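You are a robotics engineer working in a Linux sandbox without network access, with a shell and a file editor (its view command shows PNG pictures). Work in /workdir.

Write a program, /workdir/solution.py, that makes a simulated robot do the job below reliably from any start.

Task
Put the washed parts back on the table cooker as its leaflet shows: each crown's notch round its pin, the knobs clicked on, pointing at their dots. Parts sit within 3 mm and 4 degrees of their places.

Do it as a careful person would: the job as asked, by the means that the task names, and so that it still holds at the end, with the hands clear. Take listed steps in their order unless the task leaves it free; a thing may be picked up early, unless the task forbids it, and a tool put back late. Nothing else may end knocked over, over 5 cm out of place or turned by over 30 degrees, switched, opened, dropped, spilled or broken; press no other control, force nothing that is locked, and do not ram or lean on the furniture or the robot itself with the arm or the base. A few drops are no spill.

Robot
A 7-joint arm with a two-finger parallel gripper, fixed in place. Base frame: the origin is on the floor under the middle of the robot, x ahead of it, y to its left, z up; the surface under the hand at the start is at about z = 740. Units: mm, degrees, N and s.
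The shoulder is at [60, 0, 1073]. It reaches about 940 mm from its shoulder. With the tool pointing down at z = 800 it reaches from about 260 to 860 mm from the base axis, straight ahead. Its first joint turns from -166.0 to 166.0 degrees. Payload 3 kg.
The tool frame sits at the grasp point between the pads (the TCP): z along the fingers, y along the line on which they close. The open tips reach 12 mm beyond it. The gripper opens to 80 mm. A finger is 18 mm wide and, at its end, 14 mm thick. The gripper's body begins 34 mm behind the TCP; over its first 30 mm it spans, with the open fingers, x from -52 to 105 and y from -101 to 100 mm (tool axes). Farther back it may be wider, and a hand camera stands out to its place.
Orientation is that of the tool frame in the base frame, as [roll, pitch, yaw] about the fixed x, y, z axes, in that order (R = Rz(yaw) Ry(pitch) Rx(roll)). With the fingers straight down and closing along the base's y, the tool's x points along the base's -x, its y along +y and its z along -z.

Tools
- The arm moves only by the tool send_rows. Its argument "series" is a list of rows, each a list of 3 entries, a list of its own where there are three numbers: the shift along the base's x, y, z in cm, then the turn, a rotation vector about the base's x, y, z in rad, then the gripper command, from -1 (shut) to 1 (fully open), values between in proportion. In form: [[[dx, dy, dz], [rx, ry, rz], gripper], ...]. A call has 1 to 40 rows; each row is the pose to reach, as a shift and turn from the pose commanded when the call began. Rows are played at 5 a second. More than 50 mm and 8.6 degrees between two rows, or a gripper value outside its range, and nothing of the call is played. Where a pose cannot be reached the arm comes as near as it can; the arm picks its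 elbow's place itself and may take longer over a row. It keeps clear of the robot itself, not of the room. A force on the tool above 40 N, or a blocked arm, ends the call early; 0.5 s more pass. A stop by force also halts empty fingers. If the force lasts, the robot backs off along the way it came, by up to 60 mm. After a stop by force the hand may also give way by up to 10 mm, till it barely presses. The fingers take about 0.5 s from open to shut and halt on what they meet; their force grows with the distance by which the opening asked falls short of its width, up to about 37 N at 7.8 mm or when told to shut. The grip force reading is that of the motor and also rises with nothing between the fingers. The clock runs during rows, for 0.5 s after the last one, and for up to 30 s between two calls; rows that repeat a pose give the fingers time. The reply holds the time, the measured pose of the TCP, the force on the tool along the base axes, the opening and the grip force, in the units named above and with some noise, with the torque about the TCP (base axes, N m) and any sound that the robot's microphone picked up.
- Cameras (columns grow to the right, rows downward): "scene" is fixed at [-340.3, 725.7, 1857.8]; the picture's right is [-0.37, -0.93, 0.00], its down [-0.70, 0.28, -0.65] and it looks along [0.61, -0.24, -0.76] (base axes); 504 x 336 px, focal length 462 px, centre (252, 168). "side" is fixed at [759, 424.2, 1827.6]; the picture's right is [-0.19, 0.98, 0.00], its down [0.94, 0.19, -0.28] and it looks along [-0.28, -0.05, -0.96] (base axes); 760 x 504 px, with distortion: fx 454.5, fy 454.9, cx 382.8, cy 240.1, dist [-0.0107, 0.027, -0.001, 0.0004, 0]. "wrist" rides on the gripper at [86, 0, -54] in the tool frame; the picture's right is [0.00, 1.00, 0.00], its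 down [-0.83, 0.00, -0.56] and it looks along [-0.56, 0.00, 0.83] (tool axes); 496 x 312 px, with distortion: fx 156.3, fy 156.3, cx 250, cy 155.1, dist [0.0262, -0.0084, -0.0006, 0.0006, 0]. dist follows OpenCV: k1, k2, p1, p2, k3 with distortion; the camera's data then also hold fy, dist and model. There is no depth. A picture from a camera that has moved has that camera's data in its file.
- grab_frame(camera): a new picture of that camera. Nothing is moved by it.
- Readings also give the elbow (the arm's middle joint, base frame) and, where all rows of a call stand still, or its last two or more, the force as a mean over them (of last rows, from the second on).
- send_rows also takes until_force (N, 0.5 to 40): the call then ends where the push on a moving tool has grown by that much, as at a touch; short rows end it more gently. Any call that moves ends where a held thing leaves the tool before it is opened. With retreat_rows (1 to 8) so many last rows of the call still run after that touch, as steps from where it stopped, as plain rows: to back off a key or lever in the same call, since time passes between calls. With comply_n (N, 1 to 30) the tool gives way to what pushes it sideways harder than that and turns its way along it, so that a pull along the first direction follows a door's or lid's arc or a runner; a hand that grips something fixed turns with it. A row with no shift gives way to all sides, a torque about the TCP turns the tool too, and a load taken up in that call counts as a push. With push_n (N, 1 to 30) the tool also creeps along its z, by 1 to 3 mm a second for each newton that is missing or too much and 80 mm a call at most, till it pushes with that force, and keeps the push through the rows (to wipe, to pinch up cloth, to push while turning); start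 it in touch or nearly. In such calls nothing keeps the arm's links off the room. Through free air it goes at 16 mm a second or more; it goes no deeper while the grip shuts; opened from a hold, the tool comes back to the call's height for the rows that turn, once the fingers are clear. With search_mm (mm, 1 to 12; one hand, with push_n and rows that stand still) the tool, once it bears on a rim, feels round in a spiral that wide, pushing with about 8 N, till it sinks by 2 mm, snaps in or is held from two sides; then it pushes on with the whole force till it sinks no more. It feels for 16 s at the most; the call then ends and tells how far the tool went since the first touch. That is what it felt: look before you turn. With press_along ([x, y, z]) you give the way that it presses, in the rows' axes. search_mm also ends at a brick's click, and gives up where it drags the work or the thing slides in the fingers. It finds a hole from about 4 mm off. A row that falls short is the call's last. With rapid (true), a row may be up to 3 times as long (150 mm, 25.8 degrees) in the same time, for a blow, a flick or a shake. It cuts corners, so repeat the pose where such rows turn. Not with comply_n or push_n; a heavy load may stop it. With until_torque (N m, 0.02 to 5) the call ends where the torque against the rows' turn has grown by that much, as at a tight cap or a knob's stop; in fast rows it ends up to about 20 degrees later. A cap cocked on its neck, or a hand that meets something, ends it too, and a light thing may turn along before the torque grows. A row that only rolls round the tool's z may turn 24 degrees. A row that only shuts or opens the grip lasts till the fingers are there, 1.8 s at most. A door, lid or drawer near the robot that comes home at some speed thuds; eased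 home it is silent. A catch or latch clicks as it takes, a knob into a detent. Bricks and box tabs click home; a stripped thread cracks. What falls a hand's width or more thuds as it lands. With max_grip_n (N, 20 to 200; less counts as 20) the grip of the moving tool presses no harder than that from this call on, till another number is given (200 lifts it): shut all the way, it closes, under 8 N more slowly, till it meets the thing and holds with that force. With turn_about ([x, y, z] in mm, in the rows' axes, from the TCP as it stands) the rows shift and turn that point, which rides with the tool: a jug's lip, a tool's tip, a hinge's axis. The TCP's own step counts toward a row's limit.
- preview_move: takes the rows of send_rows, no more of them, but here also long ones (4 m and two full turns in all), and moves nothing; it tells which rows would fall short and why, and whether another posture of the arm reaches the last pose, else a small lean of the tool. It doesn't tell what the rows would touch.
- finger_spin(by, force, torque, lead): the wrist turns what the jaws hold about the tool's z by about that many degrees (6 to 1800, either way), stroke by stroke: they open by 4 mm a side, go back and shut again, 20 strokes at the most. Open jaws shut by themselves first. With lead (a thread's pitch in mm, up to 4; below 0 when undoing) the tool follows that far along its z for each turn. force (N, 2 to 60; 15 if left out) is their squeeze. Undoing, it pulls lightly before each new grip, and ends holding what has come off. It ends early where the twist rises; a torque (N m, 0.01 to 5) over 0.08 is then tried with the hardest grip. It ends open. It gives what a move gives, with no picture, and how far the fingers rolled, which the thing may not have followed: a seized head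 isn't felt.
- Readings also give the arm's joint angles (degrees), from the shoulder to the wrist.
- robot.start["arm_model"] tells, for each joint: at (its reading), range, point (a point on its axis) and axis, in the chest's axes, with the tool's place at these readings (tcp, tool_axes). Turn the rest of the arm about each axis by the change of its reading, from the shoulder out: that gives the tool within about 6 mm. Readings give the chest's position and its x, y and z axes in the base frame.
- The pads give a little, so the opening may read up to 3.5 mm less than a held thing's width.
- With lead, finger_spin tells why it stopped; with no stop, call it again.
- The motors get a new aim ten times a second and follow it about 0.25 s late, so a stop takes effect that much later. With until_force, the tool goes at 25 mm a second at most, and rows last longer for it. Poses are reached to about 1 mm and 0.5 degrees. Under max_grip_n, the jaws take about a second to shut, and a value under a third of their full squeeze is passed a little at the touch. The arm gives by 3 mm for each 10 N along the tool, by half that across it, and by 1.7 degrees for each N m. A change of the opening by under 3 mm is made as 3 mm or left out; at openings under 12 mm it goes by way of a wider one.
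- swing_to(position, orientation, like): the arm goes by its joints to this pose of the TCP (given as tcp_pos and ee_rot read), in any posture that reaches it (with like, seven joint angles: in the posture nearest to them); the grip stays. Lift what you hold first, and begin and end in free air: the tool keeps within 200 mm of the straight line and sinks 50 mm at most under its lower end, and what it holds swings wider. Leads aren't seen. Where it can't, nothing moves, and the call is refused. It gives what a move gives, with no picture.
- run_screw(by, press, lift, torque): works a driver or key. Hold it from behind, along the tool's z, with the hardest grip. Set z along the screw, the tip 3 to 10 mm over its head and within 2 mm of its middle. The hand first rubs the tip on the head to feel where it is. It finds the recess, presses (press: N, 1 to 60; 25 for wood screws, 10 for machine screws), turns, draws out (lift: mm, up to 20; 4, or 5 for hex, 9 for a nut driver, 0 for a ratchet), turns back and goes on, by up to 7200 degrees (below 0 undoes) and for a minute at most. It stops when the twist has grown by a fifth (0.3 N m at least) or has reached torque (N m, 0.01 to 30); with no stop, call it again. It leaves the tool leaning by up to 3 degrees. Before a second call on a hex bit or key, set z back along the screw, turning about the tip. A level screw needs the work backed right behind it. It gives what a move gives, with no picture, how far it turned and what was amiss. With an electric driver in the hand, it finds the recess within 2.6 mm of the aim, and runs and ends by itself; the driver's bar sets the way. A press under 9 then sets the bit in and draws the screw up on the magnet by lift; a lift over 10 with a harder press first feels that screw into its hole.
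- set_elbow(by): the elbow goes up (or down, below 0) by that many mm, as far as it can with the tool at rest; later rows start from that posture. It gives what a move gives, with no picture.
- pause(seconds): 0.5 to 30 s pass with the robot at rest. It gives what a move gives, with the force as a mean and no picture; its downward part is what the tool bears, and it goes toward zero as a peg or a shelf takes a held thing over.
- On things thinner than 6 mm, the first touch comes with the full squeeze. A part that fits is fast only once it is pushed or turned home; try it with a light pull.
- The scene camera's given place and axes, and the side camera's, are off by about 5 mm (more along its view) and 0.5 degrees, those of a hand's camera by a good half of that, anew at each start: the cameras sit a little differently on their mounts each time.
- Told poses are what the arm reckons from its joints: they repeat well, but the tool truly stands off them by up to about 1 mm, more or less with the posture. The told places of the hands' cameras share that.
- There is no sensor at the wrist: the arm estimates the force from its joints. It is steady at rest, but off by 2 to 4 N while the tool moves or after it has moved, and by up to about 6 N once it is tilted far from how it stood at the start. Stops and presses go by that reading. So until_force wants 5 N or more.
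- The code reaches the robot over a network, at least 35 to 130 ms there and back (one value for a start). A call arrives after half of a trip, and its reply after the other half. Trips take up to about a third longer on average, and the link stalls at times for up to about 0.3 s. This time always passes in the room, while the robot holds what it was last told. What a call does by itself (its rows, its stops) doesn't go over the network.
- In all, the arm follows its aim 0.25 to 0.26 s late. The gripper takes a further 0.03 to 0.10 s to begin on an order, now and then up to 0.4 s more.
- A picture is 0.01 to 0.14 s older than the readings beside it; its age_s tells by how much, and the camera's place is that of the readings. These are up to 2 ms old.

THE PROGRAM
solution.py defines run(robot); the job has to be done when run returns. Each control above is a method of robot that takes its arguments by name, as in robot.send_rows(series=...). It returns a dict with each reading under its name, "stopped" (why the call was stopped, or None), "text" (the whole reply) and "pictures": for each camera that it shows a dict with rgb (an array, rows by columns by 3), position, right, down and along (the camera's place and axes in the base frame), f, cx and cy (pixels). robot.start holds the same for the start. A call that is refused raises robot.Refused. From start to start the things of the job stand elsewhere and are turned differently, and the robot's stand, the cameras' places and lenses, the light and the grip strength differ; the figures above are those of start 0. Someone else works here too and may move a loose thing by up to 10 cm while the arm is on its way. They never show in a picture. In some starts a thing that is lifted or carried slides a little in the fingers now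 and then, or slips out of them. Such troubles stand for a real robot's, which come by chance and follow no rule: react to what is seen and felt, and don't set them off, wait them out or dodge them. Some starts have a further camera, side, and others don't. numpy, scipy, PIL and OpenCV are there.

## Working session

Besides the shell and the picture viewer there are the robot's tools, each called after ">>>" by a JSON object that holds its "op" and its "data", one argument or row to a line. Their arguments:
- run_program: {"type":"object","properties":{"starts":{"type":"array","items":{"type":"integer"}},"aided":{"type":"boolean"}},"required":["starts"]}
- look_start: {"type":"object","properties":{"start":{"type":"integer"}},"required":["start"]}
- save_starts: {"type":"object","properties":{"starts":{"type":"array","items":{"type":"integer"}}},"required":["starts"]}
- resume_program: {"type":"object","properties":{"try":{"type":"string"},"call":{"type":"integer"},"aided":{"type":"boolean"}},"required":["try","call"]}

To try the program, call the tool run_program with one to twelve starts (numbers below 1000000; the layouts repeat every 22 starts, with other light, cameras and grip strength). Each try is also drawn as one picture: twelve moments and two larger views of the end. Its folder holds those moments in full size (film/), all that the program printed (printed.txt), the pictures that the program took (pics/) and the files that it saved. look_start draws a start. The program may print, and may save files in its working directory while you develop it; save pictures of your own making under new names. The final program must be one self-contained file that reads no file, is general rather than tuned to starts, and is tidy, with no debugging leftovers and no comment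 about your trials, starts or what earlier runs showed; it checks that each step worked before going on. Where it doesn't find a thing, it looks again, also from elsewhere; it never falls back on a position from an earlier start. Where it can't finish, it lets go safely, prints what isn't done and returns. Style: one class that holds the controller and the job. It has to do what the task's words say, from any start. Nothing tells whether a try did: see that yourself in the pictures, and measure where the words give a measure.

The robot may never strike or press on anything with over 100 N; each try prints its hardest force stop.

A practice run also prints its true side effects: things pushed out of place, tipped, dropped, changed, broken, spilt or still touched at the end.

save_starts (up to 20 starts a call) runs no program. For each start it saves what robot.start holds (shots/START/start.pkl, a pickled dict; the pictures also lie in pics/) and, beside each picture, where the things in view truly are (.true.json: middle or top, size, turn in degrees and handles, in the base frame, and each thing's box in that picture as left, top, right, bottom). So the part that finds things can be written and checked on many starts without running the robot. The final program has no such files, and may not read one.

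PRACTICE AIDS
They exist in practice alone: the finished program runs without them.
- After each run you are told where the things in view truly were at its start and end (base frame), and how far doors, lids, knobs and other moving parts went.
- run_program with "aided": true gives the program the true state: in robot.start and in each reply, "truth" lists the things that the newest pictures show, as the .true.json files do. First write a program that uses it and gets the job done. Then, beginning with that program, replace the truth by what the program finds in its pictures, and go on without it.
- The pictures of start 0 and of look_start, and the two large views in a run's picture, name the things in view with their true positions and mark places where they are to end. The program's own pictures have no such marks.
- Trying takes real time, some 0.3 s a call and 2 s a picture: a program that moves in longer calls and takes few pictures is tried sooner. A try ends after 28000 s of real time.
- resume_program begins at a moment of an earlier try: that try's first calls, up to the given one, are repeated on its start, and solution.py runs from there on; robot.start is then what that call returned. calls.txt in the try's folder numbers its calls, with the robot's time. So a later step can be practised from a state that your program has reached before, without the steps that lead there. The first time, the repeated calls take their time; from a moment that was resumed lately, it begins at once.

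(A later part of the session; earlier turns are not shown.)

```bash
cd /workdir; ls; wc -l src/*; cat src/a_core.py
```

```text
dev
pics
runs
shots
solution.py
src
src_v1
start0
v
  330 src/a_core.py
  166 src/b_shapes.py
  614 src/c_job.py
 1110 total
"""Puts the washed parts back on the table cooker, in the order of its leaflet.

Things are found by their round edges and measured by laying models of their edges on the hand
camera's pictures. Poses are 4 x 4 matrices in the base frame, in mm and degrees.
"""
from contextlib import suppress
from functools import lru_cache
from types import SimpleNamespace

import cv2
import numpy as np
from scipy.ndimage import maximum_filter, shift
from scipy.spatial.transform import Rotation

# ---------------------------------------------------------------- poses

inverse = np.linalg.inv


def frame(x=0.0, y=0.0, z=0.0, yaw=0.0, pitch=0.0, roll=0.0):
    pose = np.eye(4)
    pose[:3, :3] = Rotation.from_euler("xyz", [roll, pitch, yaw], degrees=True).as_matrix()
    pose[:3, 3] = x, y, z
    return pose


def twist(step):
    """The pose given by a shift and a rotation vector."""
    pose = np.eye(4)
    pose[:3, :3] = cv2.Rodrigues(np.radians(step[3:6]))[0]
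    pose[:3, 3] = step[:3]
    return pose


def untwist(pose):
    return np.r_[pose[:3, 3], Rotation.from_matrix(pose[:3, :3]).as_rotvec(degrees=True)]


def carry(pose, points):
    return points @ pose[:3, :3].T + pose[:3, 3]


def raised(pose, by):
    return frame(z=by) @ pose


def at_height(pose, z):
    return raised(pose, z - pose[2, 3])


def apart(a, b):
    return np.linalg.norm(a[:3, 3] - b[:3, 3])


def unit(vectors):
    return vectors / (np.linalg.norm(vectors, axis=-1, keepdims=True) + 1e-9)


def wrap(angle, period=360.0):
    return (angle + period / 2) % period - period / 2


def yaw_of(pose):
    return np.degrees(np.arctan2(pose[1, 0] - pose[0, 1], pose[0, 0] + pose[1, 1]))


def tilt_of(pose):
    return np.degrees(np.arccos(np.clip(pose[2, 2], -1, 1)))


# ---------------------------------------------------------------- solids and their edges

OUTLINE, PAINT, CREASE, SLIT = range(4)
"""Edge kinds: a dark thing's outline, paint that is dark on the left, any step, a fine dark line."""


def tube(inner, outer, low, high, x=0.0, y=0.0):
    return SimpleNamespace(round=True, at=frame(x, y), inner=inner, outer=outer, low=low, high=high)


def block(xs, ys, zs, yaw=0.0):
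    return SimpleNamespace(round=False, at=frame(yaw=yaw), box=np.array([xs, ys, zs], float).T)


def circle(kind, radius, z, x=0.0, y=0.0, spacing=2.0):
    """Rows of point, direction and kind along a level circle."""
    angle = np.linspace(0, 2 * np.pi, max(12, int(2 * np.pi * radius / spacing)), endpoint=False)
    cos, sin, one = np.cos(angle), np.sin(angle), np.ones_like(angle)
    return np.c_[x + radius * cos, y + radius * sin, z * one, -sin, cos, 0 * one, kind * one]


def path(kind, *corners, at=np.eye(4), spacing=2.0):
    """Rows of point, direction and kind along straight stretches from corner to corner."""
    corners, rows = carry(at, np.array(corners, float)), []
    for a, b in zip(corners, corners[1:]):
        count = max(1, int(np.linalg.norm(b - a) / spacing))
        rows += [np.r_[a + (b - a) * (k + 0.5) / count, unit(b - a), kind] for k in range(count)]
    return np.array(rows)


def outlines(solids, spacing=2.0):
    edges = []
    for s in solids:
        if s.round:
            edges += [circle(OUTLINE, r, z, *s.at[:2, 3], spacing)
                      for r in (s.inner, s.outer) if r for z in (s.low, s.high)]
            continue
        (x0, y0, z0), (x1, y1, z1) = s.box
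        lap = [(x0, y0), (x1, y0), (x1, y1), (x0, y1), (x0, y0)]
        edges += [path(OUTLINE, *[(*c, z) for c in lap], at=s.at, spacing=spacing) for z in (z0, z1)]
        edges += [path(OUTLINE, (*c, z0), (*c, z1), at=s.at, spacing=spacing) for c in lap[1:]]
    return edges


def blocked(solids, eye, points, reach=1.0, margin=0.0):
    """Which rays from the eye meet a solid within `reach` times the way to their point."""
    hit = np.zeros(len(points), bool)
    for s in solids:
        origin = (eye - s.at[:3, 3]) @ s.at[:3, :3]
        way = (points - eye) @ s.at[:3, :3]
        way[np.abs(way) < 1e-9] = 1e-9
        if s.round:
            ends = (np.array([[s.low - margin], [s.high + margin]]) - origin[2]) / way[:, 2]
            near, far = np.maximum(ends.min(0), 0), np.minimum(ends.max(0), reach)
            closest = np.clip(-(way[:, :2] @ origin[:2]) / (way[:, :2] ** 2).sum(1), near, far)
            r = np.linalg.norm(origin[:2] + np.array([closest, near, far])[..., None] * way[:, :2], axis=2)
            hit |= (near < far) & (r[0] < s.outer + margin) & (r[1:].max(0) > s.inner - margin)
        else:
            ends = (s.box + [[-margin], [margin]] - origin)[:, None] / way
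            hit |= np.maximum(ends.min(0).max(1), 0) < np.minimum(ends.max(0).min(1), reach)
    return hit


def distance(solids, points):
    """The least distance from the points to the solids; below zero where one is inside."""
    least = np.inf
    for s in solids if len(points) else ():
        p = (points - s.at[:3, 3]) @ s.at[:3, :3]
        if s.round:
            r = np.hypot(p[:, 0], p[:, 1])
            beyond = np.c_[np.maximum(r - s.outer, (s.inner or -np.inf) - r),
                           np.maximum(p[:, 2] - s.high, s.low - p[:, 2])]
        else:
            beyond = np.maximum(p - s.box[1], s.box[0] - p)
        least = min(least, (np.linalg.norm(np.maximum(beyond, 0), axis=1) + np.minimum(beyond.max(1), 0)).min())
    return least


def clearance(shape, pose, things, enough=25.0):
    """How far a shape at a pose stays from the things, each a shape and its pose."""
    least = enough
    for other, other_pose in things:
        between = inverse(other_pose) @ pose
        for a, b, carrier in ((shape, other, between), (other, shape, inverse(between))):
            points = carry(carrier, a.wire)
            near = np.all((points > b.bounds[0] - enough) & (points < b.bounds[1] + enough), axis=1)
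            least = min(least, distance(b.solids, points[near]))
    return least


# ---------------------------------------------------------------- pictures


def make_view(picture):
    """A picture with its lens, its camera's pose and its brightness gradient."""
    rgb = np.asarray(picture["rgb"], np.float32)
    grey = cv2.GaussianBlur(rgb.mean(2), (0, 0), 0.6)
    level = cv2.GaussianBlur(grey, (0, 0), 8) + 30
    slope = np.dstack([cv2.Scharr(grey, cv2.CV_32F, *d) / (32 * level) for d in ((1, 0), (0, 1))])
    camera = np.eye(4)
    camera[:3, :3] = Rotation.from_matrix(np.array([picture[k] for k in ("right", "down", "along")]).T).as_matrix()
    camera[:3, 3] = picture["position"]
    return SimpleNamespace(
        rgb=rgb, grey=grey, slope=slope, camera=camera, screens=[],
        grain=max(0.012, 2.5 * np.percentile(np.linalg.norm(slope, axis=2), 30)),
        focal=np.array([picture["f"], picture.get("fy", picture["f"])]),
        centre=np.array([picture["cx"], picture["cy"]]), dist=picture.get("dist", np.zeros(5)))


def project(view, pose, points):
    """The pixels of points given in the frame `pose`; what is behind the camera lands far outside."""
    points = carry(inverse(view.camera) @ pose, points)
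    flat = np.clip(points[..., :2] / np.maximum(points[..., 2:], 1e-3), -2.5, 2.5)
    x, y = flat[..., 0], flat[..., 1]
    k1, k2, p1, p2, k3 = view.dist
    r2 = np.minimum(x * x + y * y, 4.0)
    bulge = 1 + r2 * (k1 + r2 * (k2 + r2 * k3))
    bent = np.stack([x * bulge + 2 * p1 * x * y + p2 * (r2 + 2 * x * x),
                     y * bulge + 2 * p2 * x * y + p1 * (r2 + 2 * y * y)], -1)
    return bent * view.focal + view.centre


def inside(view, pixels, border=3):
    return np.all((pixels > border) & (pixels < np.array(view.grey.shape[::-1]) - 1 - border), -1)


def sample(image, pixels):
    return cv2.remap(image, pixels.astype(np.float32), None, cv2.INTER_LINEAR)


def visible_edges(shape, pose, view, screens):
    """The shape's edge points that show in a view, with the picture's normal from dark to light."""
    eye = (inverse(pose) @ view.camera)[:3, 3]
    points, ways, kinds = shape.edges[:, :3], shape.edges[:, 3:6], shape.edges[:, 6]
    left = np.cross(ways, unit(points - eye))
    keep = (np.linalg.norm(left, axis=1) > 0.3) & inside(view, project(view, pose, points))
    keep &= (kinds != SLIT) | (np.linalg.norm(eye) < 180)
    points, ways, kinds, left = points[keep], ways[keep], kinds[keep], unit(left[keep])
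    on_left = blocked(shape.solids, eye, points + 0.15 * left, 9.0)
    on_right = blocked(shape.solids, eye, points - 0.15 * left, 9.0)
    keep = np.where(kinds == OUTLINE, on_left != on_right, ~blocked(shape.solids, eye, points, 1.0, -0.3))
    for screen, screen_pose in view.screens + screens:
        back = inverse(screen_pose)
        keep &= ~blocked(screen.solids, (back @ view.camera)[:3, 3], carry(back @ pose, points), 1.0, 0.7)
    side = np.where((kinds == OUTLINE) & on_right, -1.0, 1.0)[keep]
    points, ways = points[keep], ways[keep]
    pixels = project(view, pose, points)
    along = unit(project(view, pose, points + 0.1 * ways) - pixels)
    return SimpleNamespace(points=points, kinds=kinds[keep], pixels=pixels,
                           normals=along[:, ::-1] * [-1, 1] * side[:, None])


def edge_strength(view, edges, pixels):
    """The slope across and along each edge point at each of its candidate pixels, in grains."""
    if not len(pixels):
        return np.zeros((2, *pixels.shape[:2]))
    normals, kinds = edges.normals[:, None], edges.kinds[:, None]
    slope = sample(view.slope, pixels)
    across = slope[..., 0] * normals[..., 0] + slope[..., 1] * normals[..., 1]
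    along = slope[..., 0] * normals[..., 1] - slope[..., 1] * normals[..., 0]
    strength = np.where(kinds == CREASE, np.abs(across), across)
    slits = edges.kinds == SLIT
    if slits.any():
        n = normals[slits]
        rise, fall = ((sample(view.slope, pixels[slits] + s * n) * s * n).sum(-1) for s in (1, -1))
        strength[slits] = (rise + fall) / 2 - np.abs(rise - fall) / 4
    return strength / view.grain, np.abs(along) / view.grain


def belief(strength):
    """From 0 to 1: how surely a slope of so many grains is an edge."""
    return np.maximum(strength, 0) ** 2 / (strength ** 2 + 1.5)


def edge_offsets(view, edges, reach):
    """Per edge point, the way in pixels along its normal to the picture's edge, and a weight."""
    steps = np.arange(-reach - 0.5, reach + 0.6, 0.5)
    strength, askew = edge_strength(view, edges, edges.pixels[:, None] + steps[:, None] * edges.normals[:, None])
    middle = strength[:, 1:-1]
    peak = (middle >= strength[:, :-2]) & (middle > strength[:, 2:])
    clear = np.maximum(middle - askew[:, 1:-1], 0) * peak
    best = np.argmax(np.sqrt(clear) * np.exp(-0.7 * (steps[1:-1] / reach) ** 2), axis=1)
    rows = np.arange(len(best))
    before, at, after = strength[rows[:, None], np.clip(best[:, None] + [-1, 1, 3], 0, len(steps) - 1)].T
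    between = np.clip(0.5 * (before - after) / np.minimum(before - 2 * at + after, -1e-6), -0.5, 0.5)
    return steps[best + 1] + between, belief(clear[rows, best])


def align(shape, views, screens, poses_for, spread, reaches=(5, 3.5, 2.5, 1.5, 1.5)):
    """Finds the unknowns that lay a shape's edges on those in the views.

    `poses_for(unknowns)` gives the shape's pose for each view, and `spread` tells how far each
    unknown may be from zero. Returns the unknowns and each edge point's agreement from 0 to 1.
    """
    spread = np.maximum(spread, 1e-3)
    x = np.zeros(len(spread))

    def misses(unknowns):
        return np.concatenate([((project(view, pose, e.points) - e.pixels) * e.normals).sum(1) - offsets
                               for view, pose, e, (offsets, _) in zip(views, poses_for(unknowns), seen, found)])

    for reach in reaches:
        seen = [visible_edges(shape, pose, view, screens) for view, pose in zip(views, poses_for(x))]
        found = [edge_offsets(view, edges, reach) for view, edges in zip(views, seen)]
        trust = np.concatenate([weights for _, weights in found])
        miss = misses(x)
        rate = np.array([(misses(x + 0.01 * d) - miss) / 0.01 for d in np.eye(len(x))]).T
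        step = np.zeros(len(x))
        for width in reach * np.array([0.8, 0.6, 0.45, 0.3, 0.3]):
            weighted = rate.T * trust / (1 + ((miss + rate @ step) / width) ** 2) ** 2
            step = -np.linalg.solve(weighted @ rate + np.diag(spread ** -2), weighted @ miss + x / spread ** 2)
        x = x + step
    return x, trust * np.exp(-((miss + rate @ step) / 0.9) ** 2)


def best_match(shape, poses, shifts, views, screens):
    """Of all the poses, each moved by each of the shifts, the one whose edges show best."""
    totals, counts = np.zeros((len(poses), len(shifts))), np.zeros((len(poses), 1))
    for k, pose in enumerate(poses):
        for view in views:
            edges = visible_edges(shape, pose, view, screens)
            pixels = project(view, pose, edges.points[:, None] + shifts @ pose[:3, :3])
            strength, askew = edge_strength(view, edges, pixels)
            totals[k] += belief(strength - askew).sum(0)
            counts[k] += len(pixels)
    merit = totals - 0.5 * counts * (totals / np.maximum(counts, 1)).max()
    k, j = np.unravel_index(merit.argmax(), merit.shape)
    return frame(*shifts[j]) @ poses[k]


def lattice(pose, xs=(0,), ys=(0,), zs=(0,)):
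    """Shifts along a pose's axes, in all combinations."""
    return np.stack(np.meshgrid(xs, ys, zs), -1).reshape(-1, 3) @ pose[:3, :3].T


def circle_votes(view, area, span, cell, circles):
    """Over a level area: how well circles (radius, height, which side is dark) show round each spot."""
    xs, ys = np.meshgrid(*(np.arange(-half, half + cell, cell) for half in span))
    votes = np.zeros(xs.shape)
    for z in {z for _, z, _ in circles}:
        pixels = project(view, area, np.dstack([xs, ys, np.full(xs.shape, z)])).astype(np.float32)
        slope = sample(view.slope, pixels)
        way = np.arctan2(*((slope * np.gradient(pixels, axis=axis)).sum(-1) for axis in (0, 1)))
        sure = (belief(np.linalg.norm(slope, axis=2) / view.grain) * inside(view, pixels)).astype(np.float32)
        for radius, _, dark in (c for c in circles if c[1] == z):
            steps = cell * np.arange(-int(radius / cell) - 1, int(radius / cell) + 2)
            spoke = steps + 1j * steps[:, None]
            rim = np.maximum(1 - np.abs(np.abs(spoke) - radius) / cell, 0)
            for turns, share in ((1, 0.5 * dark), (2, 0.5)) if dark else ((2, 1.0),):
                for wave in (np.cos, np.sin):
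                    votes += cv2.filter2D(sure * wave(turns * way), -1, share * rim * wave(turns * np.angle(spoke)) / rim.sum(),
                                          borderType=cv2.BORDER_CONSTANT)
    return votes / len(circles)


def peaks(votes, span, cell, count):
    """The strongest spots of a map of votes, each as its row and column and its x and y."""
    rows, columns = np.nonzero(votes == maximum_filter(votes, int(30 / cell) | 1))
    best = np.argsort(-votes[rows, columns])[:count]
    return [((r, c), c * cell - span[0], r * cell - span[1]) for r, c in zip(rows[best], columns[best])]
```

```bash
cd /workdir; cat src/b_shapes.py
```

```text
# ---------------------------------------------------------------- the cooker, its parts and the hand
# A part's origin is the middle of its underside. The cooker's is on its top, midway between the
# burners, with y towards the back. A part in its place is not turned against the cooker.
# Of a part, `period` is the turn after which it looks the same (0: any), `turns` are those tried
# in a picture, `circles` are what it is found by, and `give` is how it may move between the pads.

DOWN = np.diag([-1.0, 1.0, -1.0, 1.0])
CAMERA_MOUNT = np.array([[0, -0.8269, -0.5624, 86.4], [1, 0, 0, 0], [0, -0.5624, 0.8269, -54.6], [0, 0, 0, 1]])


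def shape_of(solids, edges=(), **facts):
    wire = np.vstack(outlines(solids, 4))[:, :3]
    return SimpleNamespace(solids=solids, edges=np.vstack(edges or [np.zeros((0, 7))]), wire=wire,
                           bounds=np.array([wire.min(0), wire.max(0)]), **facts)


def crown_shape(radius, top):
    solids = [tube(6.2, radius - 0.5, 6, 17.7), tube(7.9, top - 0.6, 17, 24.4), tube(6.2, radius - 10, 0, 6)]
    edges = [circle(PAINT, 5.9, 21.6, spacing=1.5), circle(CREASE, 7.6, 25, spacing=1.5),
             circle(CREASE, top, 23.6), circle(CREASE, radius, 6, spacing=4)]
    edges += [path(CREASE, (x, -np.sqrt(radius ** 2 - x ** 2), 7), (x, -np.sqrt(radius ** 2 - x ** 2), 17), spacing=1.2)
              for x in (-5, 5)]
    edges += [path(SLIT, (radius, 0, 13), (radius, 0, 18), (radius - 3.2, 0, 19.3), at=frame(yaw=yaw), spacing=1.5)
              for yaw in range(-66, 247, 12)]
    return shape_of(solids, edges, kind="crown", radius=radius, period=360, turns=range(0, 12, 2),
                    circles=[(5.9, 21.6, 1), (top, 23.6, 0), (radius, 6, 0)], give=(0.2, 0, 4, 0, 1, 2))


def cap_shape(radius):
    solids = [tube(0, radius, 0, 7.8), tube(0, radius - 1.9, 5, 10)]
    bevel = [circle(CREASE, radius - 1.9, 10), circle(CREASE, radius, 7.8), circle(CREASE, radius, 0)]
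    return shape_of(solids, outlines(solids, 3) + bevel, kind="cap", radius=radius, period=0, turns=[0],
                    circles=[(radius, 0, 1), (radius, 7.8, 1)], give=(0, 0, 4, 0, 0, 0))


def support_shape():
    solids = [tube(65.1, 71.9, 0, 8.2)]
    for yaw in range(45, 360, 90):
        solids += [block((29.5, 73.5), (-2.6, 2.6), (35.5, 43.4), yaw), block((66, 73.5), (-2.6, 2.6), (5, 36), yaw)]
    return shape_of(solids, outlines(solids, 3), kind="support", radius=73, period=90, turns=range(0, 90, 3),
                    circles=[(71.9, 0, 1), (71.9, 8.2, 1), (65.1, 0, -1), (65.1, 8.2, -1)], give=(2, 0, 4, 0, 8, 0))


def ring_shape():
    solids = [tube(23, 28.1, 0, 12), tube(45, 50, 6, 12)]
    edges = [circle(CREASE, r, z, spacing=2.5) for r in (23, 28.1, 45, 50) for z in ((12,) if r < 40 else (6, 12))]
    for yaw in range(0, 360, 60):
        solids.append(block((27, 46), (-1.75, 1.75), (6, 12), yaw))
        edges += [path(CREASE, (30, y, z), (43.5, y, z), at=frame(yaw=yaw)) for y in (-1.75, 1.75) for z in (6, 12)]
    return shape_of(solids, edges, kind="ring", radius=50, period=60, turns=range(0, 60, 3),
                    circles=[(r, 12, 0) for r in (23, 28.1, 45, 50)], give=(1, 0, 4, 0, 6, 1))


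def knob_shape():
    solids = [tube(0, 17.9, 0, 5.7), tube(0, 17, 3, 7.4), block((-5.55, 5.55), (-16.4, 16.4), (5, 23.3))]
    pointer = [(-1.55, 2.8, 24), (-1.55, 15.3, 24), (1.55, 15.3, 24), (1.55, 2.8, 24), (-1.55, 2.8, 24)]
    return shape_of(solids, outlines(solids, 1.5) + [path(PAINT, *pointer, spacing=0.8)],
                    kind="knob", radius=18, period=360, turns=range(0, 360, 6),
                    circles=[(17.9, 0, 1), (17.9, 5.7, 1)], give=(0, 0, 4, 0, 0, 0))


def cooker_shape():
    solids, edges, burners = [block((-200, 200), (-146, 90), (-62, 0))], [], {}
    for x, bore, seat in ((-100, 20.3, 32), (100, 13.4, 25)):
        solids += [tube(bore, seat, 0, 7, x), tube(60.7, 62.5, 0, 7, x)]
        edges += [circle(PAINT, bore, 6.9, x), circle(CREASE, seat, 7.8, x), circle(CREASE, 60.7, 7, x, spacing=5)]
        burners[x] = [(bore, 6.9, 1), (62.5, 0, 1), (62.5, 7, 1)]
    for x in (-45, 45):
        solids.append(tube(0, 3, 0, 18, x, -118))
        edges += [circle(PAINT, 2.8, 0, x, -92, 0.8), circle(PAINT, 3, 0, x, -118, 1)]
        for dx, y, size in ((-26, -118.8, 1.0), (-17, -137.6, 0.7)):
            flame = size * np.array([(2.3, 0, 0), (0, 5, 0), (-2.3, 0, 0), (0, -3.2, 0), (2.3, 0, 0)])
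            edges.append(path(PAINT, *flame, at=frame(x + dx, y), spacing=1.2))
    return shape_of(solids, edges, kind="cooker", height=62, burners=burners)


@lru_cache
def fingers_shape(gap):
    """Both fingers in the tool's frame, each as pad, shank and root."""
    return shape_of([block((-half, half), sorted(side * (gap / 2 + np.array(across))), along)
                     for side in (1, -1)
                     for half, across, along in ((9, (0, 14), (-6, 12)), (10, (4, 21), (-16, -6)), (11, (8, 27), (-35, -16)))])


HAND = shape_of([block((-23, 23), (-103, 103), (-108, -34)), block((-54, -23), (-17, 17), (-85, -44)),
                 block((23, 76), (-10, 10), (-100, -68)), block((76, 112), (-16, 16), (-86, -60)),
                 block((90, 104), (-16, 16), (-60, -50)), tube(0, 46, -200, -108)])
"""Palm, the box on its back, the camera's stalk, the camera and the wrist, in the tool's frame."""
PALM = shape_of([block((-25, 25), (-104, 104), (-108, -34))])
LEAFLET = shape_of([block((-260, 260), (180, 300), (-62, 200))])
"""The room behind the cooker that the hand keeps out of."""
COOKER, SUPPORT, KNOB = cooker_shape(), support_shape(), knob_shape()
STEPS = {
    "large crown": (crown_shape(30, 25.8), frame(-100, 0, 0.5)),
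    "small crown": (crown_shape(23, 19.6), frame(100, 0, 0.5)),
    "large cap": (cap_shape(30), frame(-100, 0, 20)),
    "small cap": (cap_shape(23), frame(100, 0, 20)),
    "left pan support": (SUPPORT, frame(-100, 0, 0)),
    "right pan support": (SUPPORT, frame(100, 0, 0)),
    "coffee pot ring": (ring_shape(), frame(100, 0, 38)),
    "left knob": (KNOB, frame(-45, -118, 0)),
    "right knob": (KNOB, frame(45, -118, 0)),
}
"""The leaflet's order, with each part's shape and its place on the cooker."""


def cooker_guesses(view, area, span, cell):
    """Poses of the cooker that fit the two burners as one view shows them, with their votes."""
    burners = {x: circle_votes(view, area, span, cell, circles) for x, circles in COOKER.burners.items()}
    yaws = np.arange(0, 360, 2)
    ways = np.c_[np.sin(np.radians(yaws)), np.cos(np.radians(yaws))] / cell
    pairs = np.array([np.minimum(*(shift(votes, -x * way, order=0) for x, votes in burners.items())) for way in ways])
    votes, turn = pairs.max(0), yaws[pairs.argmax(0)]
    return [(area @ frame(x, y, 0, turn[spot]), votes[spot]) for spot, x, y in peaks(votes, span, cell, 2)]


def notch_of(shape, pose, views):
    """A crown's pose, turned by whole ports so that its notch lies where three ports are missing.

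    Also tells how clear that is, as the lead over the next best turn, in ports.
    """
    angles = np.radians(np.arange(-90, 270, 6))
    radii = shape.radius - np.array([[0.7], [1.4], [2.1]])
    points = np.dstack([radii * np.cos(angles), radii * np.sin(angles), np.full((3, 60), 18.5)])
    dark = 0
    for view in views:
        grey = np.log(sample(view.grey, project(view, pose, points)).mean(0) + 10)
        dark += np.maximum(np.minimum(grey[1::2], np.roll(grey[1::2], 1)) - grey[::2], 0)
    three = dark + np.roll(dark, 1) + np.roll(dark, -1)
    first, second = np.argsort(three)[:2]
    return pose @ frame(yaw=12 * first), (three[second] - three[first]) / (np.median(dark) + 0.01)


def grasps_of(shape, firm):
    """Ways to hold a part: the tool in its frame, the width held, the opening and a cost.

    Firm ones are deep, and take a knob across its bar, which lines the pointer up with the pads.
    The others only serve to lay a part where it can be taken firmly.
    """
    def grasp(at, z, heading, lean, width, play, cost):
        tool = at @ frame(0, 0, z + min(0.13 * abs(lean), 3), heading, -lean) @ DOWN
        return SimpleNamespace(tool=tool, width=width, opening=min(width + play, 80), cost=cost + (lean / 12) ** 2)

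    middle, around, leans = np.eye(4), range(0, 360, 15), (0, 10, -10, 20, -20)
    if shape.kind == "crown":
        ways = [(middle, 21, heading, lean, 2 * shape.radius, 16, abs(wrap(heading - 90)) / 60)
                for heading in around if abs(wrap(heading, 180)) > 25 for lean in leans]
    elif shape.kind == "cap":
        ways = [(middle, 13, heading, lean, 2 * shape.radius, 16, 0) for heading in around for lean in leans]
    elif shape.kind == "support":
        ways = [(frame(yaw=arm) @ frame(out), 44, heading, lean, 6, 24, (heading == 0) + (out - 40) / 4)
                for arm in range(45, 360, 90) for out in (40, 55, 68)[:1 if firm else 3]
                for heading in (0, 180) for lean in (*leans, 30, -30, 40, -40)]
    elif shape.kind == "ring":
        ways = [(frame(yaw=spoke) @ frame(36.5), 14, heading, lean, 27, 15, 0)
                for spoke in range(0, 360, 60) for heading in (90, 270) for lean in leans]
    else:
        ways = [(middle, 21.5, heading, lean, 11.5, 18, 0) for heading in (90, 270) for lean in leans]
        if not firm:
            ways += [(middle, 22, heading, lean, 33, 18, 1) for heading in (0, 180) for lean in leans]
            ways += [(middle, 13, heading, lean, 36, 14, 2) for heading in around for lean in leans]
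    rises = (0,) if firm else (0, 3, 9) if shape.kind == "knob" else (0, 3)
    return [grasp(at, z + rise, heading, lean, width, play, cost + rise)
            for at, z, heading, lean, width, play, cost in ways for rise in rises if rise < 9 or z > 20]
```

```bash
cd /workdir; sed -n 1,330p src/c_job.py
```

```text
# ---------------------------------------------------------------- the job

TABLE = 740.0
SURE = {"cooker": 0.4, "support": 0.45, "ring": 0.42, "cap": 0.52, "crown": 0.4, "knob": 0.55}
"""The share of its edges that a thing has to show to count as seen; the least mistakable come first."""
LYING, LOOSE = (5, 5, 0, 0, 0, 5), (4, 4, 4, 5, 5, 5)
"""How far a fit may shift and turn a thing that lies flat, and one that may lie askew."""
EASY, POSSIBLE = 14, 45
"""The cost up to which a plan is taken as it is, and that up to which it is taken at all."""
PROBES = ((0, 0), (0, 0), (2, 0), (-1, 1.7), (-1, -1.7), (1, 1.7), (-2, 0), (1, -1.7))
"""Where round its place a part is lowered, one after the other, until it sits."""


class CookerJob:
    """Moves the arm, keeps track of the cooker and its parts, and fits them one by one.

    A step that goes wrong raises RuntimeError; the job then frees the hand and tries it anew.
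    """

    def __init__(self, robot):
        self.robot = robot
        self.reading = robot.start
        self.shoulder = np.add(robot.start["chest position"], robot.start["arm_model"]["point"][1])
        self.aim = self.measured()
        self.drift = np.eye(4)
        self.mount_error = np.eye(4)
        self.opening = 80.0
        self.cooker = frame(z=TABLE + COOKER.height)
        self.cooker_known = False
        self.poses = {}
        self.homes = {}
        self.seated = []
        self.held = None
        self.mishaps = []

    # ------------------------------------------------------------ moving

    def measured(self):
        return frame(*self.reading["tcp_pos"], *self.reading["ee_rot"][::-1])

    @property
    def tool(self):
        """The commanded pose, shifted to agree with the poses that come with the pictures."""
        return self.drift @ self.aim

    @property
    def table(self):
        return raised(self.cooker, -COOKER.height)

    @property
    def safe_height(self):
        return self.cooker[2, 3] + 85

    def on_table(self, pose):
        return frame(*pose[:2, 3], self.table[2, 3], yaw_of(pose))

    def bearing(self, pose):
        x, y = pose[:2, 3] - self.shoulder[:2]
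        return np.degrees(np.arctan2(y, x))

    def heading(self, tool):
        """Where the hand camera faces, counted so that it runs on through the last joint's range."""
        middle = self.bearing(tool) + 45
        return middle + wrap(yaw_of(tool @ DOWN) - middle)

    def strain(self, tool):
        """A cost that rises near the ends of the arm's reach and of its last joint's range."""
        wrist = carry(tool, np.array([0, 0, -207.0])) - self.shoulder
        axial = wrist @ tool[:3, 2]
        stretch = np.hypot(axial, np.sqrt(wrist @ wrist - axial ** 2) - 88)
        wound = abs(self.heading(tool) - self.bearing(tool) - 45)
        if stretch > 708 or wound > 152:
            return np.inf
        return (max(stretch - 665, 0) / 18) ** 2 + (max(wound - 120, 0) / 20) ** 2

    def way(self, start, end, step, load):
        """Tool poses on the way, such that the frame `load` in the tool's goes straight and tilts evenly."""
        first, last = (untwist(tool @ load @ frame(yaw=-yaw_of(tool @ load))) for tool in (start, end))
        yaw, turn = yaw_of(start @ load), self.heading(end) - self.heading(start)
        turn += wrap(yaw_of(end @ load) - yaw - turn)
        angle = abs(turn) + np.linalg.norm((last - first)[3:])
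        length = np.linalg.norm((last - first)[:3]) + np.radians(angle) * np.linalg.norm(load[:3, 3])
        shares = np.linspace(0, 1, int(max(length / step, angle / 8)) + 2)[1:]
        return [twist(first + (last - first) * s) @ frame(yaw=yaw + turn * s) @ inverse(load) for s in shares]

    def play(self, poses, **options):
        """Sends poses as rows and returns why the arm stopped early, if it did."""
        for first in range(0, len(poses), 40):
            start, rows = self.tool, []
            for pose in poses[first:first + 40]:
                turn = Rotation.from_matrix(pose[:3, :3] @ start[:3, :3].T).as_rotvec()
                rows.append([((pose - start)[:3, 3] / 10).tolist(), turn.tolist(), self.opening / 40 - 1])
            self.reading = self.robot.send_rows(series=rows, **options)
            self.aim = inverse(self.drift) @ pose
            error = untwist(inverse(self.aim) @ self.measured())
            astray = self.reading["stopped"] or np.abs(error).max() > 2.5
            self.aim = self.measured() if astray else self.aim @ twist(0.25 * error)
            if self.held and abs(self.reading["finger_gap"] - self.held.gap) > 3.5:
                raise RuntimeError("it slipped in the fingers")
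            if self.reading["stopped"]:
                return self.reading["stopped"]
        return None

    def rows_to(self, goals, step):
        poses = [self.tool]
        for goal in goals:
            poses += self.way(poses[-1], goal, step, self.held.pose if self.held else DOWN) + [goal]
        return poses[1:]

    def move(self, *goals, step=40.0):
        """Goes through free air from goal to goal."""
        stop = self.play(self.rows_to(goals, step))
        if stop or apart(self.tool, goals[-1]) > 6:
            raise RuntimeError(f"the arm didn't arrive ({stop or 'out of reach'})")

    def feel(self, goal, force, step=3.0):
        """Goes slowly towards a goal and tells whether it touched something on the way."""
        return bool(self.play(self.rows_to([goal], step), until_force=force))

    def travel(self, goal):
        """Takes the empty hand up, across above all that stands on the table, and to a high goal."""
        self.move(at_height(self.tool, max(self.tool[2, 3], self.safe_height)), goal)

    def grip(self, opening):
        self.opening = float(opening)
        self.play([self.tool] * 2)
        return self.reading["finger_gap"]

    # ------------------------------------------------------------ seeing

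    def look(self):
        view = make_view(self.robot.grab_frame(camera="wrist")["pictures"]["wrist"])
        view.tool = view.camera @ inverse(CAMERA_MOUNT)
        view.camera = view.camera @ self.mount_error
        view.screens = [(fingers_shape(round(self.reading["finger_gap"]) - 1), view.tool), (PALM, view.tool)]
        self.drift = frame(*(view.tool[:3, 3] - self.reading["tcp_pos"]))
        return view

    def look_at(self, spot, away, turn=0.0, lean=0.0):
        """Looks at a spot from `away` mm, leaning further outwards where the reach asks for it."""
        self.opening = 80.0
        for lean in np.arange(lean, 51, 5):
            tool = frame(*spot[:3, 3], self.bearing(spot), -lean) @ frame(z=away, yaw=turn) @ DOWN
            tool = at_height(tool, max(tool[2, 3], self.safe_height + max(lean - 25, 0) * 2))
            if self.strain(tool) < 3:
                self.travel(tool)
                return self.look()
        raise RuntimeError("a spot is too far off to be looked at")

    def look_down_on(self, pose, earlier):
        """Looks from close by and straight above, and from another side than the earlier views."""
        def cost(tool):
            swing = abs(self.heading(tool) - self.heading(self.tool)) / 150
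            same = sum(abs(wrap(self.heading(tool) - self.heading(view.tool))) < 70 for view in earlier)
            return swing + 4 * same + self.strain(tool) + self.outreach(tool) + self.crowding(tool, 80, self.things())

        tool = min((frame(*pose[:3, 3], heading) @ frame(71, 0, 78) @ DOWN for heading in range(0, 360, 20)), key=cost)
        self.travel(at_height(tool, max(tool[2, 3], self.safe_height)))
        self.feel(tool, 10, step=5)
        return self.look()

    def things(self, but=None):
        """The cooker and the parts whose poses are known, each as its shape and pose."""
        poses = {**self.poses, **{name: self.cooker @ STEPS[name][1] for name in self.seated}}
        return [(COOKER, self.cooker)] + [(STEPS[name][0], pose) for name, pose in poses.items() if name != but]

    def fit(self, shape, pose, views, screens, spread, axes=None):
        """The pose near a given one that fits the views best, and the share of edges that agree."""
        axes = pose if axes is None else axes
        offset = inverse(axes) @ pose
        step, agreement = align(shape, views, screens, lambda x: [axes @ twist(x) @ offset] * len(views), spread)
        fewest = 0.4 * sum(len(visible_edges(shape, pose, view, []).points) for view in views)
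        return axes @ twist(step) @ offset, agreement.sum() / max(len(agreement), fewest, 30)

    def examine(self, shape, pose, views, screens, askew=False):
        """Fits a part of which only the rough place is known."""
        for steps in np.array([(-4, -2, 0, 2, 4), (-1.2, -0.6, 0, 0.6, 1.2)]):
            turned = [pose @ frame(yaw=yaw) for yaw in shape.turns]
            pose = best_match(shape, turned, lattice(pose, steps, steps), views, screens)
            if askew:
                tilted = [pose @ frame(pitch=pitch, roll=roll) for pitch in 6 * steps for roll in 6 * steps]
                pose = best_match(shape, tilted, lattice(pose, steps, steps, 1.5 * steps), views, screens)
            pose, score = self.fit(shape, pose, views, screens, LOOSE if askew else LYING)
        return pose, score

    def spot(self, name, views, area, span):
        """The best match for a part on a level area, leaving out what is known to be something else."""
        shape, others = STEPS[name][0], self.things(but=name)
        votes = [circle_votes(view, area, span, 2, shape.circles) for view in views]
        found = []
        for cell, x, y in peaks(np.max(votes, axis=0), span, 2, 12):
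            pose = area @ frame(x, y)
            if (len(found) < 4 and all(apart(pose, other) > 15 for _, other in others)
                    and clearance(shape, pose, others + [(LEAFLET, self.cooker)]) > -2.5):
                view = views[np.argmax([each[cell] for each in votes])]
                found.append(self.examine(shape, pose, [view], others))
                if found[-1][1] > SURE[shape.kind] + 0.15:
                    break
        return max(found, key=lambda match: match[1], default=(None, 0))

    def spot_askew(self, name, views, area, span):
        """The best match for a part that may lie on top of something, or lean on it."""
        shape, others = STEPS[name][0], self.things(but=name)
        heights = np.r_[0:19:6, COOKER.height + np.arange(0, 50, 6)]
        votes = np.array([sum(circle_votes(view, raised(area, z), span, 3, shape.circles) for view in views)
                          for z in heights])
        found = []
        for cell, x, y in peaks(votes.max(0), span, 3, 14):
            pose = area @ frame(x, y, heights[votes.argmax(0)[cell]])
            if len(found) < 6 and clearance(shape, pose, others + [(LEAFLET, self.cooker)]) > -12:
                pose, score = self.examine(shape, pose, views, others, askew=True)
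                found.append((pose, score * (clearance(shape, pose, others) > -3)))
        return max(found, key=lambda match: match[1], default=(None, 0))

    def find_cooker(self):
        """Tries what the cameras take for the cooker; failing that, looks round with the hand."""
        area, span = frame(300, 0, self.cooker[2, 3]), (700, 1000)
        views = [make_view(picture) for picture in self.robot.start["pictures"].values()]
        for bearing in (0, 40, -40, 80, -80):
            guesses = [guess for view in views for guess in cooker_guesses(view, area, span, 4)]
            for pose, _ in sorted(guesses, key=lambda guess: -guess[1])[:3]:
                if np.linalg.norm(pose[:3, 3] - self.shoulder) < 1000 and self.confirm_cooker(pose):
                    return self.calibrate()
            views = [self.look_at(frame(yaw=bearing) @ frame(550, 0, TABLE), 330),
                     make_view(self.robot.grab_frame(camera="scene")["pictures"]["scene"])]
        raise RuntimeError("it wasn't found")

    def confirm_cooker(self, guess):
        view = self.look_at(guess, 240)
        near = cooker_guesses(view, guess, (260, 260), 2)[0][0]
        matches = [self.fit(COOKER, pose, [view], self.fitted_on(pose), (5, 5, 3, 0, 0, 2))
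                   for pose in (near, near @ frame(yaw=180), guess)]
        pose, score = max(matches, key=lambda match: match[1])
        if score > SURE["cooker"]:
            self.cooker = frame(*pose[:2, 3], guess[2, 3], yaw_of(pose))
        return score > SURE["cooker"]

    def fitted_on(self, cooker):
        return [(STEPS[name][0], cooker @ STEPS[name][1]) for name in self.seated]

    def calibrate(self):
        """Measures the cooker's pose and the camera's seat on the hand together, from all round."""
        views = [self.look_at(self.cooker @ frame(0, -45), away, turn, lean)
                 for away, turn, lean in ((130, -85, 0), (110, 0, 25), (170, 85, 0), (120, 165, 0), (100, 0, -15))]

        def poses_for(x):
            return [view.camera @ inverse(view.camera @ twist(x[:6])) @ self.cooker @ twist(x[6:]) for view in views]

        x, agreement = align(COOKER, views, self.fitted_on(self.cooker), poses_for,
                             (4, 4, 4, 1, 1, 1, 5, 5, 1, 0, 0, 2), (8, 6, 4, 3, 2, 1.5, 1.5))
        if agreement.mean() < SURE["cooker"]:
            raise RuntimeError("the views of it don't agree")
        self.mount_error = self.mount_error @ twist(x[:6])
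        self.cooker = self.cooker @ twist(x[6:])
        self.cooker_known = True

    def survey(self, turn=0):
        """Looks over the table round the cooker for all parts that are still to be fitted."""
        views = [self.look_at(self.table @ frame(x, y), 270, turn) for x, y in ((320, -120), (0, -230), (-320, -120))]
        self.poses = {}
        for name in sorted(STEPS, key=lambda name: list(SURE).index(STEPS[name][0].kind)):
            if name not in self.seated:
                pose, score = self.spot(name, views, self.table @ frame(0, -30), (560, 360))
                if score > 0.8 * SURE[STEPS[name][0].kind]:
                    self.poses[name] = pose

    def study_crown(self, shape, pose, screens, views, spread):
        """Adds views from above until a crown's notch is clear; gives its pose and the fit's score."""
        above = []
        for _ in range(3):
            above.append(self.look_down_on(pose, above))
            pose = self.examine(shape, pose, above, screens)[0]
            pose, score = self.fit(shape, pose, views + above, screens, spread)
            pose, lead = notch_of(shape, pose, above)
            if lead > 0.6:
                break
        return pose, score * (lead > 0.25)

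    def measure(self, name, near, turn):
        """The pose of a part that lies flat on the table near a spot, and the fit's score."""
        shape, others = STEPS[name][0], self.things(but=name)
        views = [self.look_at(near, 140, turn)]
        pose, score = self.spot(name, views, near, (200, 200))
        if score > 0.8 * SURE[shape.kind]:
            if shape.kind == "crown":
                return self.study_crown(shape, pose, others, [], LYING)
            if apart(pose, near) > 30 or score < SURE[shape.kind] + 0.1:
                return self.examine(shape, pose, views + [self.look_at(pose, 120, turn + 60)], others)
        return pose, score

    def rummage(self, name, near, turn):
        """The pose of a part that lies anyhow near a spot, and the fit's score."""
        shape = STEPS[name][0]
        views = [self.look_at(near, 230, turn + side) for side in (-40, 100)]
        pose, score = self.spot_askew(name, views, near, (180, 180))
        if score > 0.6 * SURE[shape.kind]:
            views = [self.look_at(pose, 110, turn + side) for side in (100, 30, -40)]
            return self.examine(shape, pose, views, self.things(but=name), askew=True)
        return pose, score

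    def leads(self, name):
        """Spots to look for a part at: where it was last seen or lost, what a survey finds, the cooker."""
        if name in self.poses:
            yield self.poses.pop(name), 0
        for turn, x in ((0, 0), (30, -140), (-30, 140)):
            self.survey(turn)
            if name in self.poses:
                yield self.poses.pop(name), turn
            yield self.cooker @ frame(x, -60), turn

    def locate(self, name):
        """Finds and measures a loose part, and tells whether it lies flat on the table."""
        for near, turn in self.leads(name):
            for method in (self.measure, self.rummage):
                pose, score = method(name, self.on_table(near), turn)
                if score > SURE[STEPS[name][0].kind]:
                    self.poses[name] = pose
                    return method == self.measure
        raise RuntimeError("it wasn't found")

    # ------------------------------------------------------------ planning

    def crowding(self, tool, opening, things):
        """A cost that rises as the hand or its open fingers come near to things or to the table."""
        cost = 0
        for shape, wanted, scale, spare in ((HAND, 16, 4.5, 0), (fingers_shape(round(opening)), 7, 2.5, 6)):
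            over_table = carry(tool, shape.wire)[:, 2].min() - self.table[2, 3]
            cost += (max(wanted - min(clearance(shape, tool, things), over_table + spare), 0) / scale) ** 3
```

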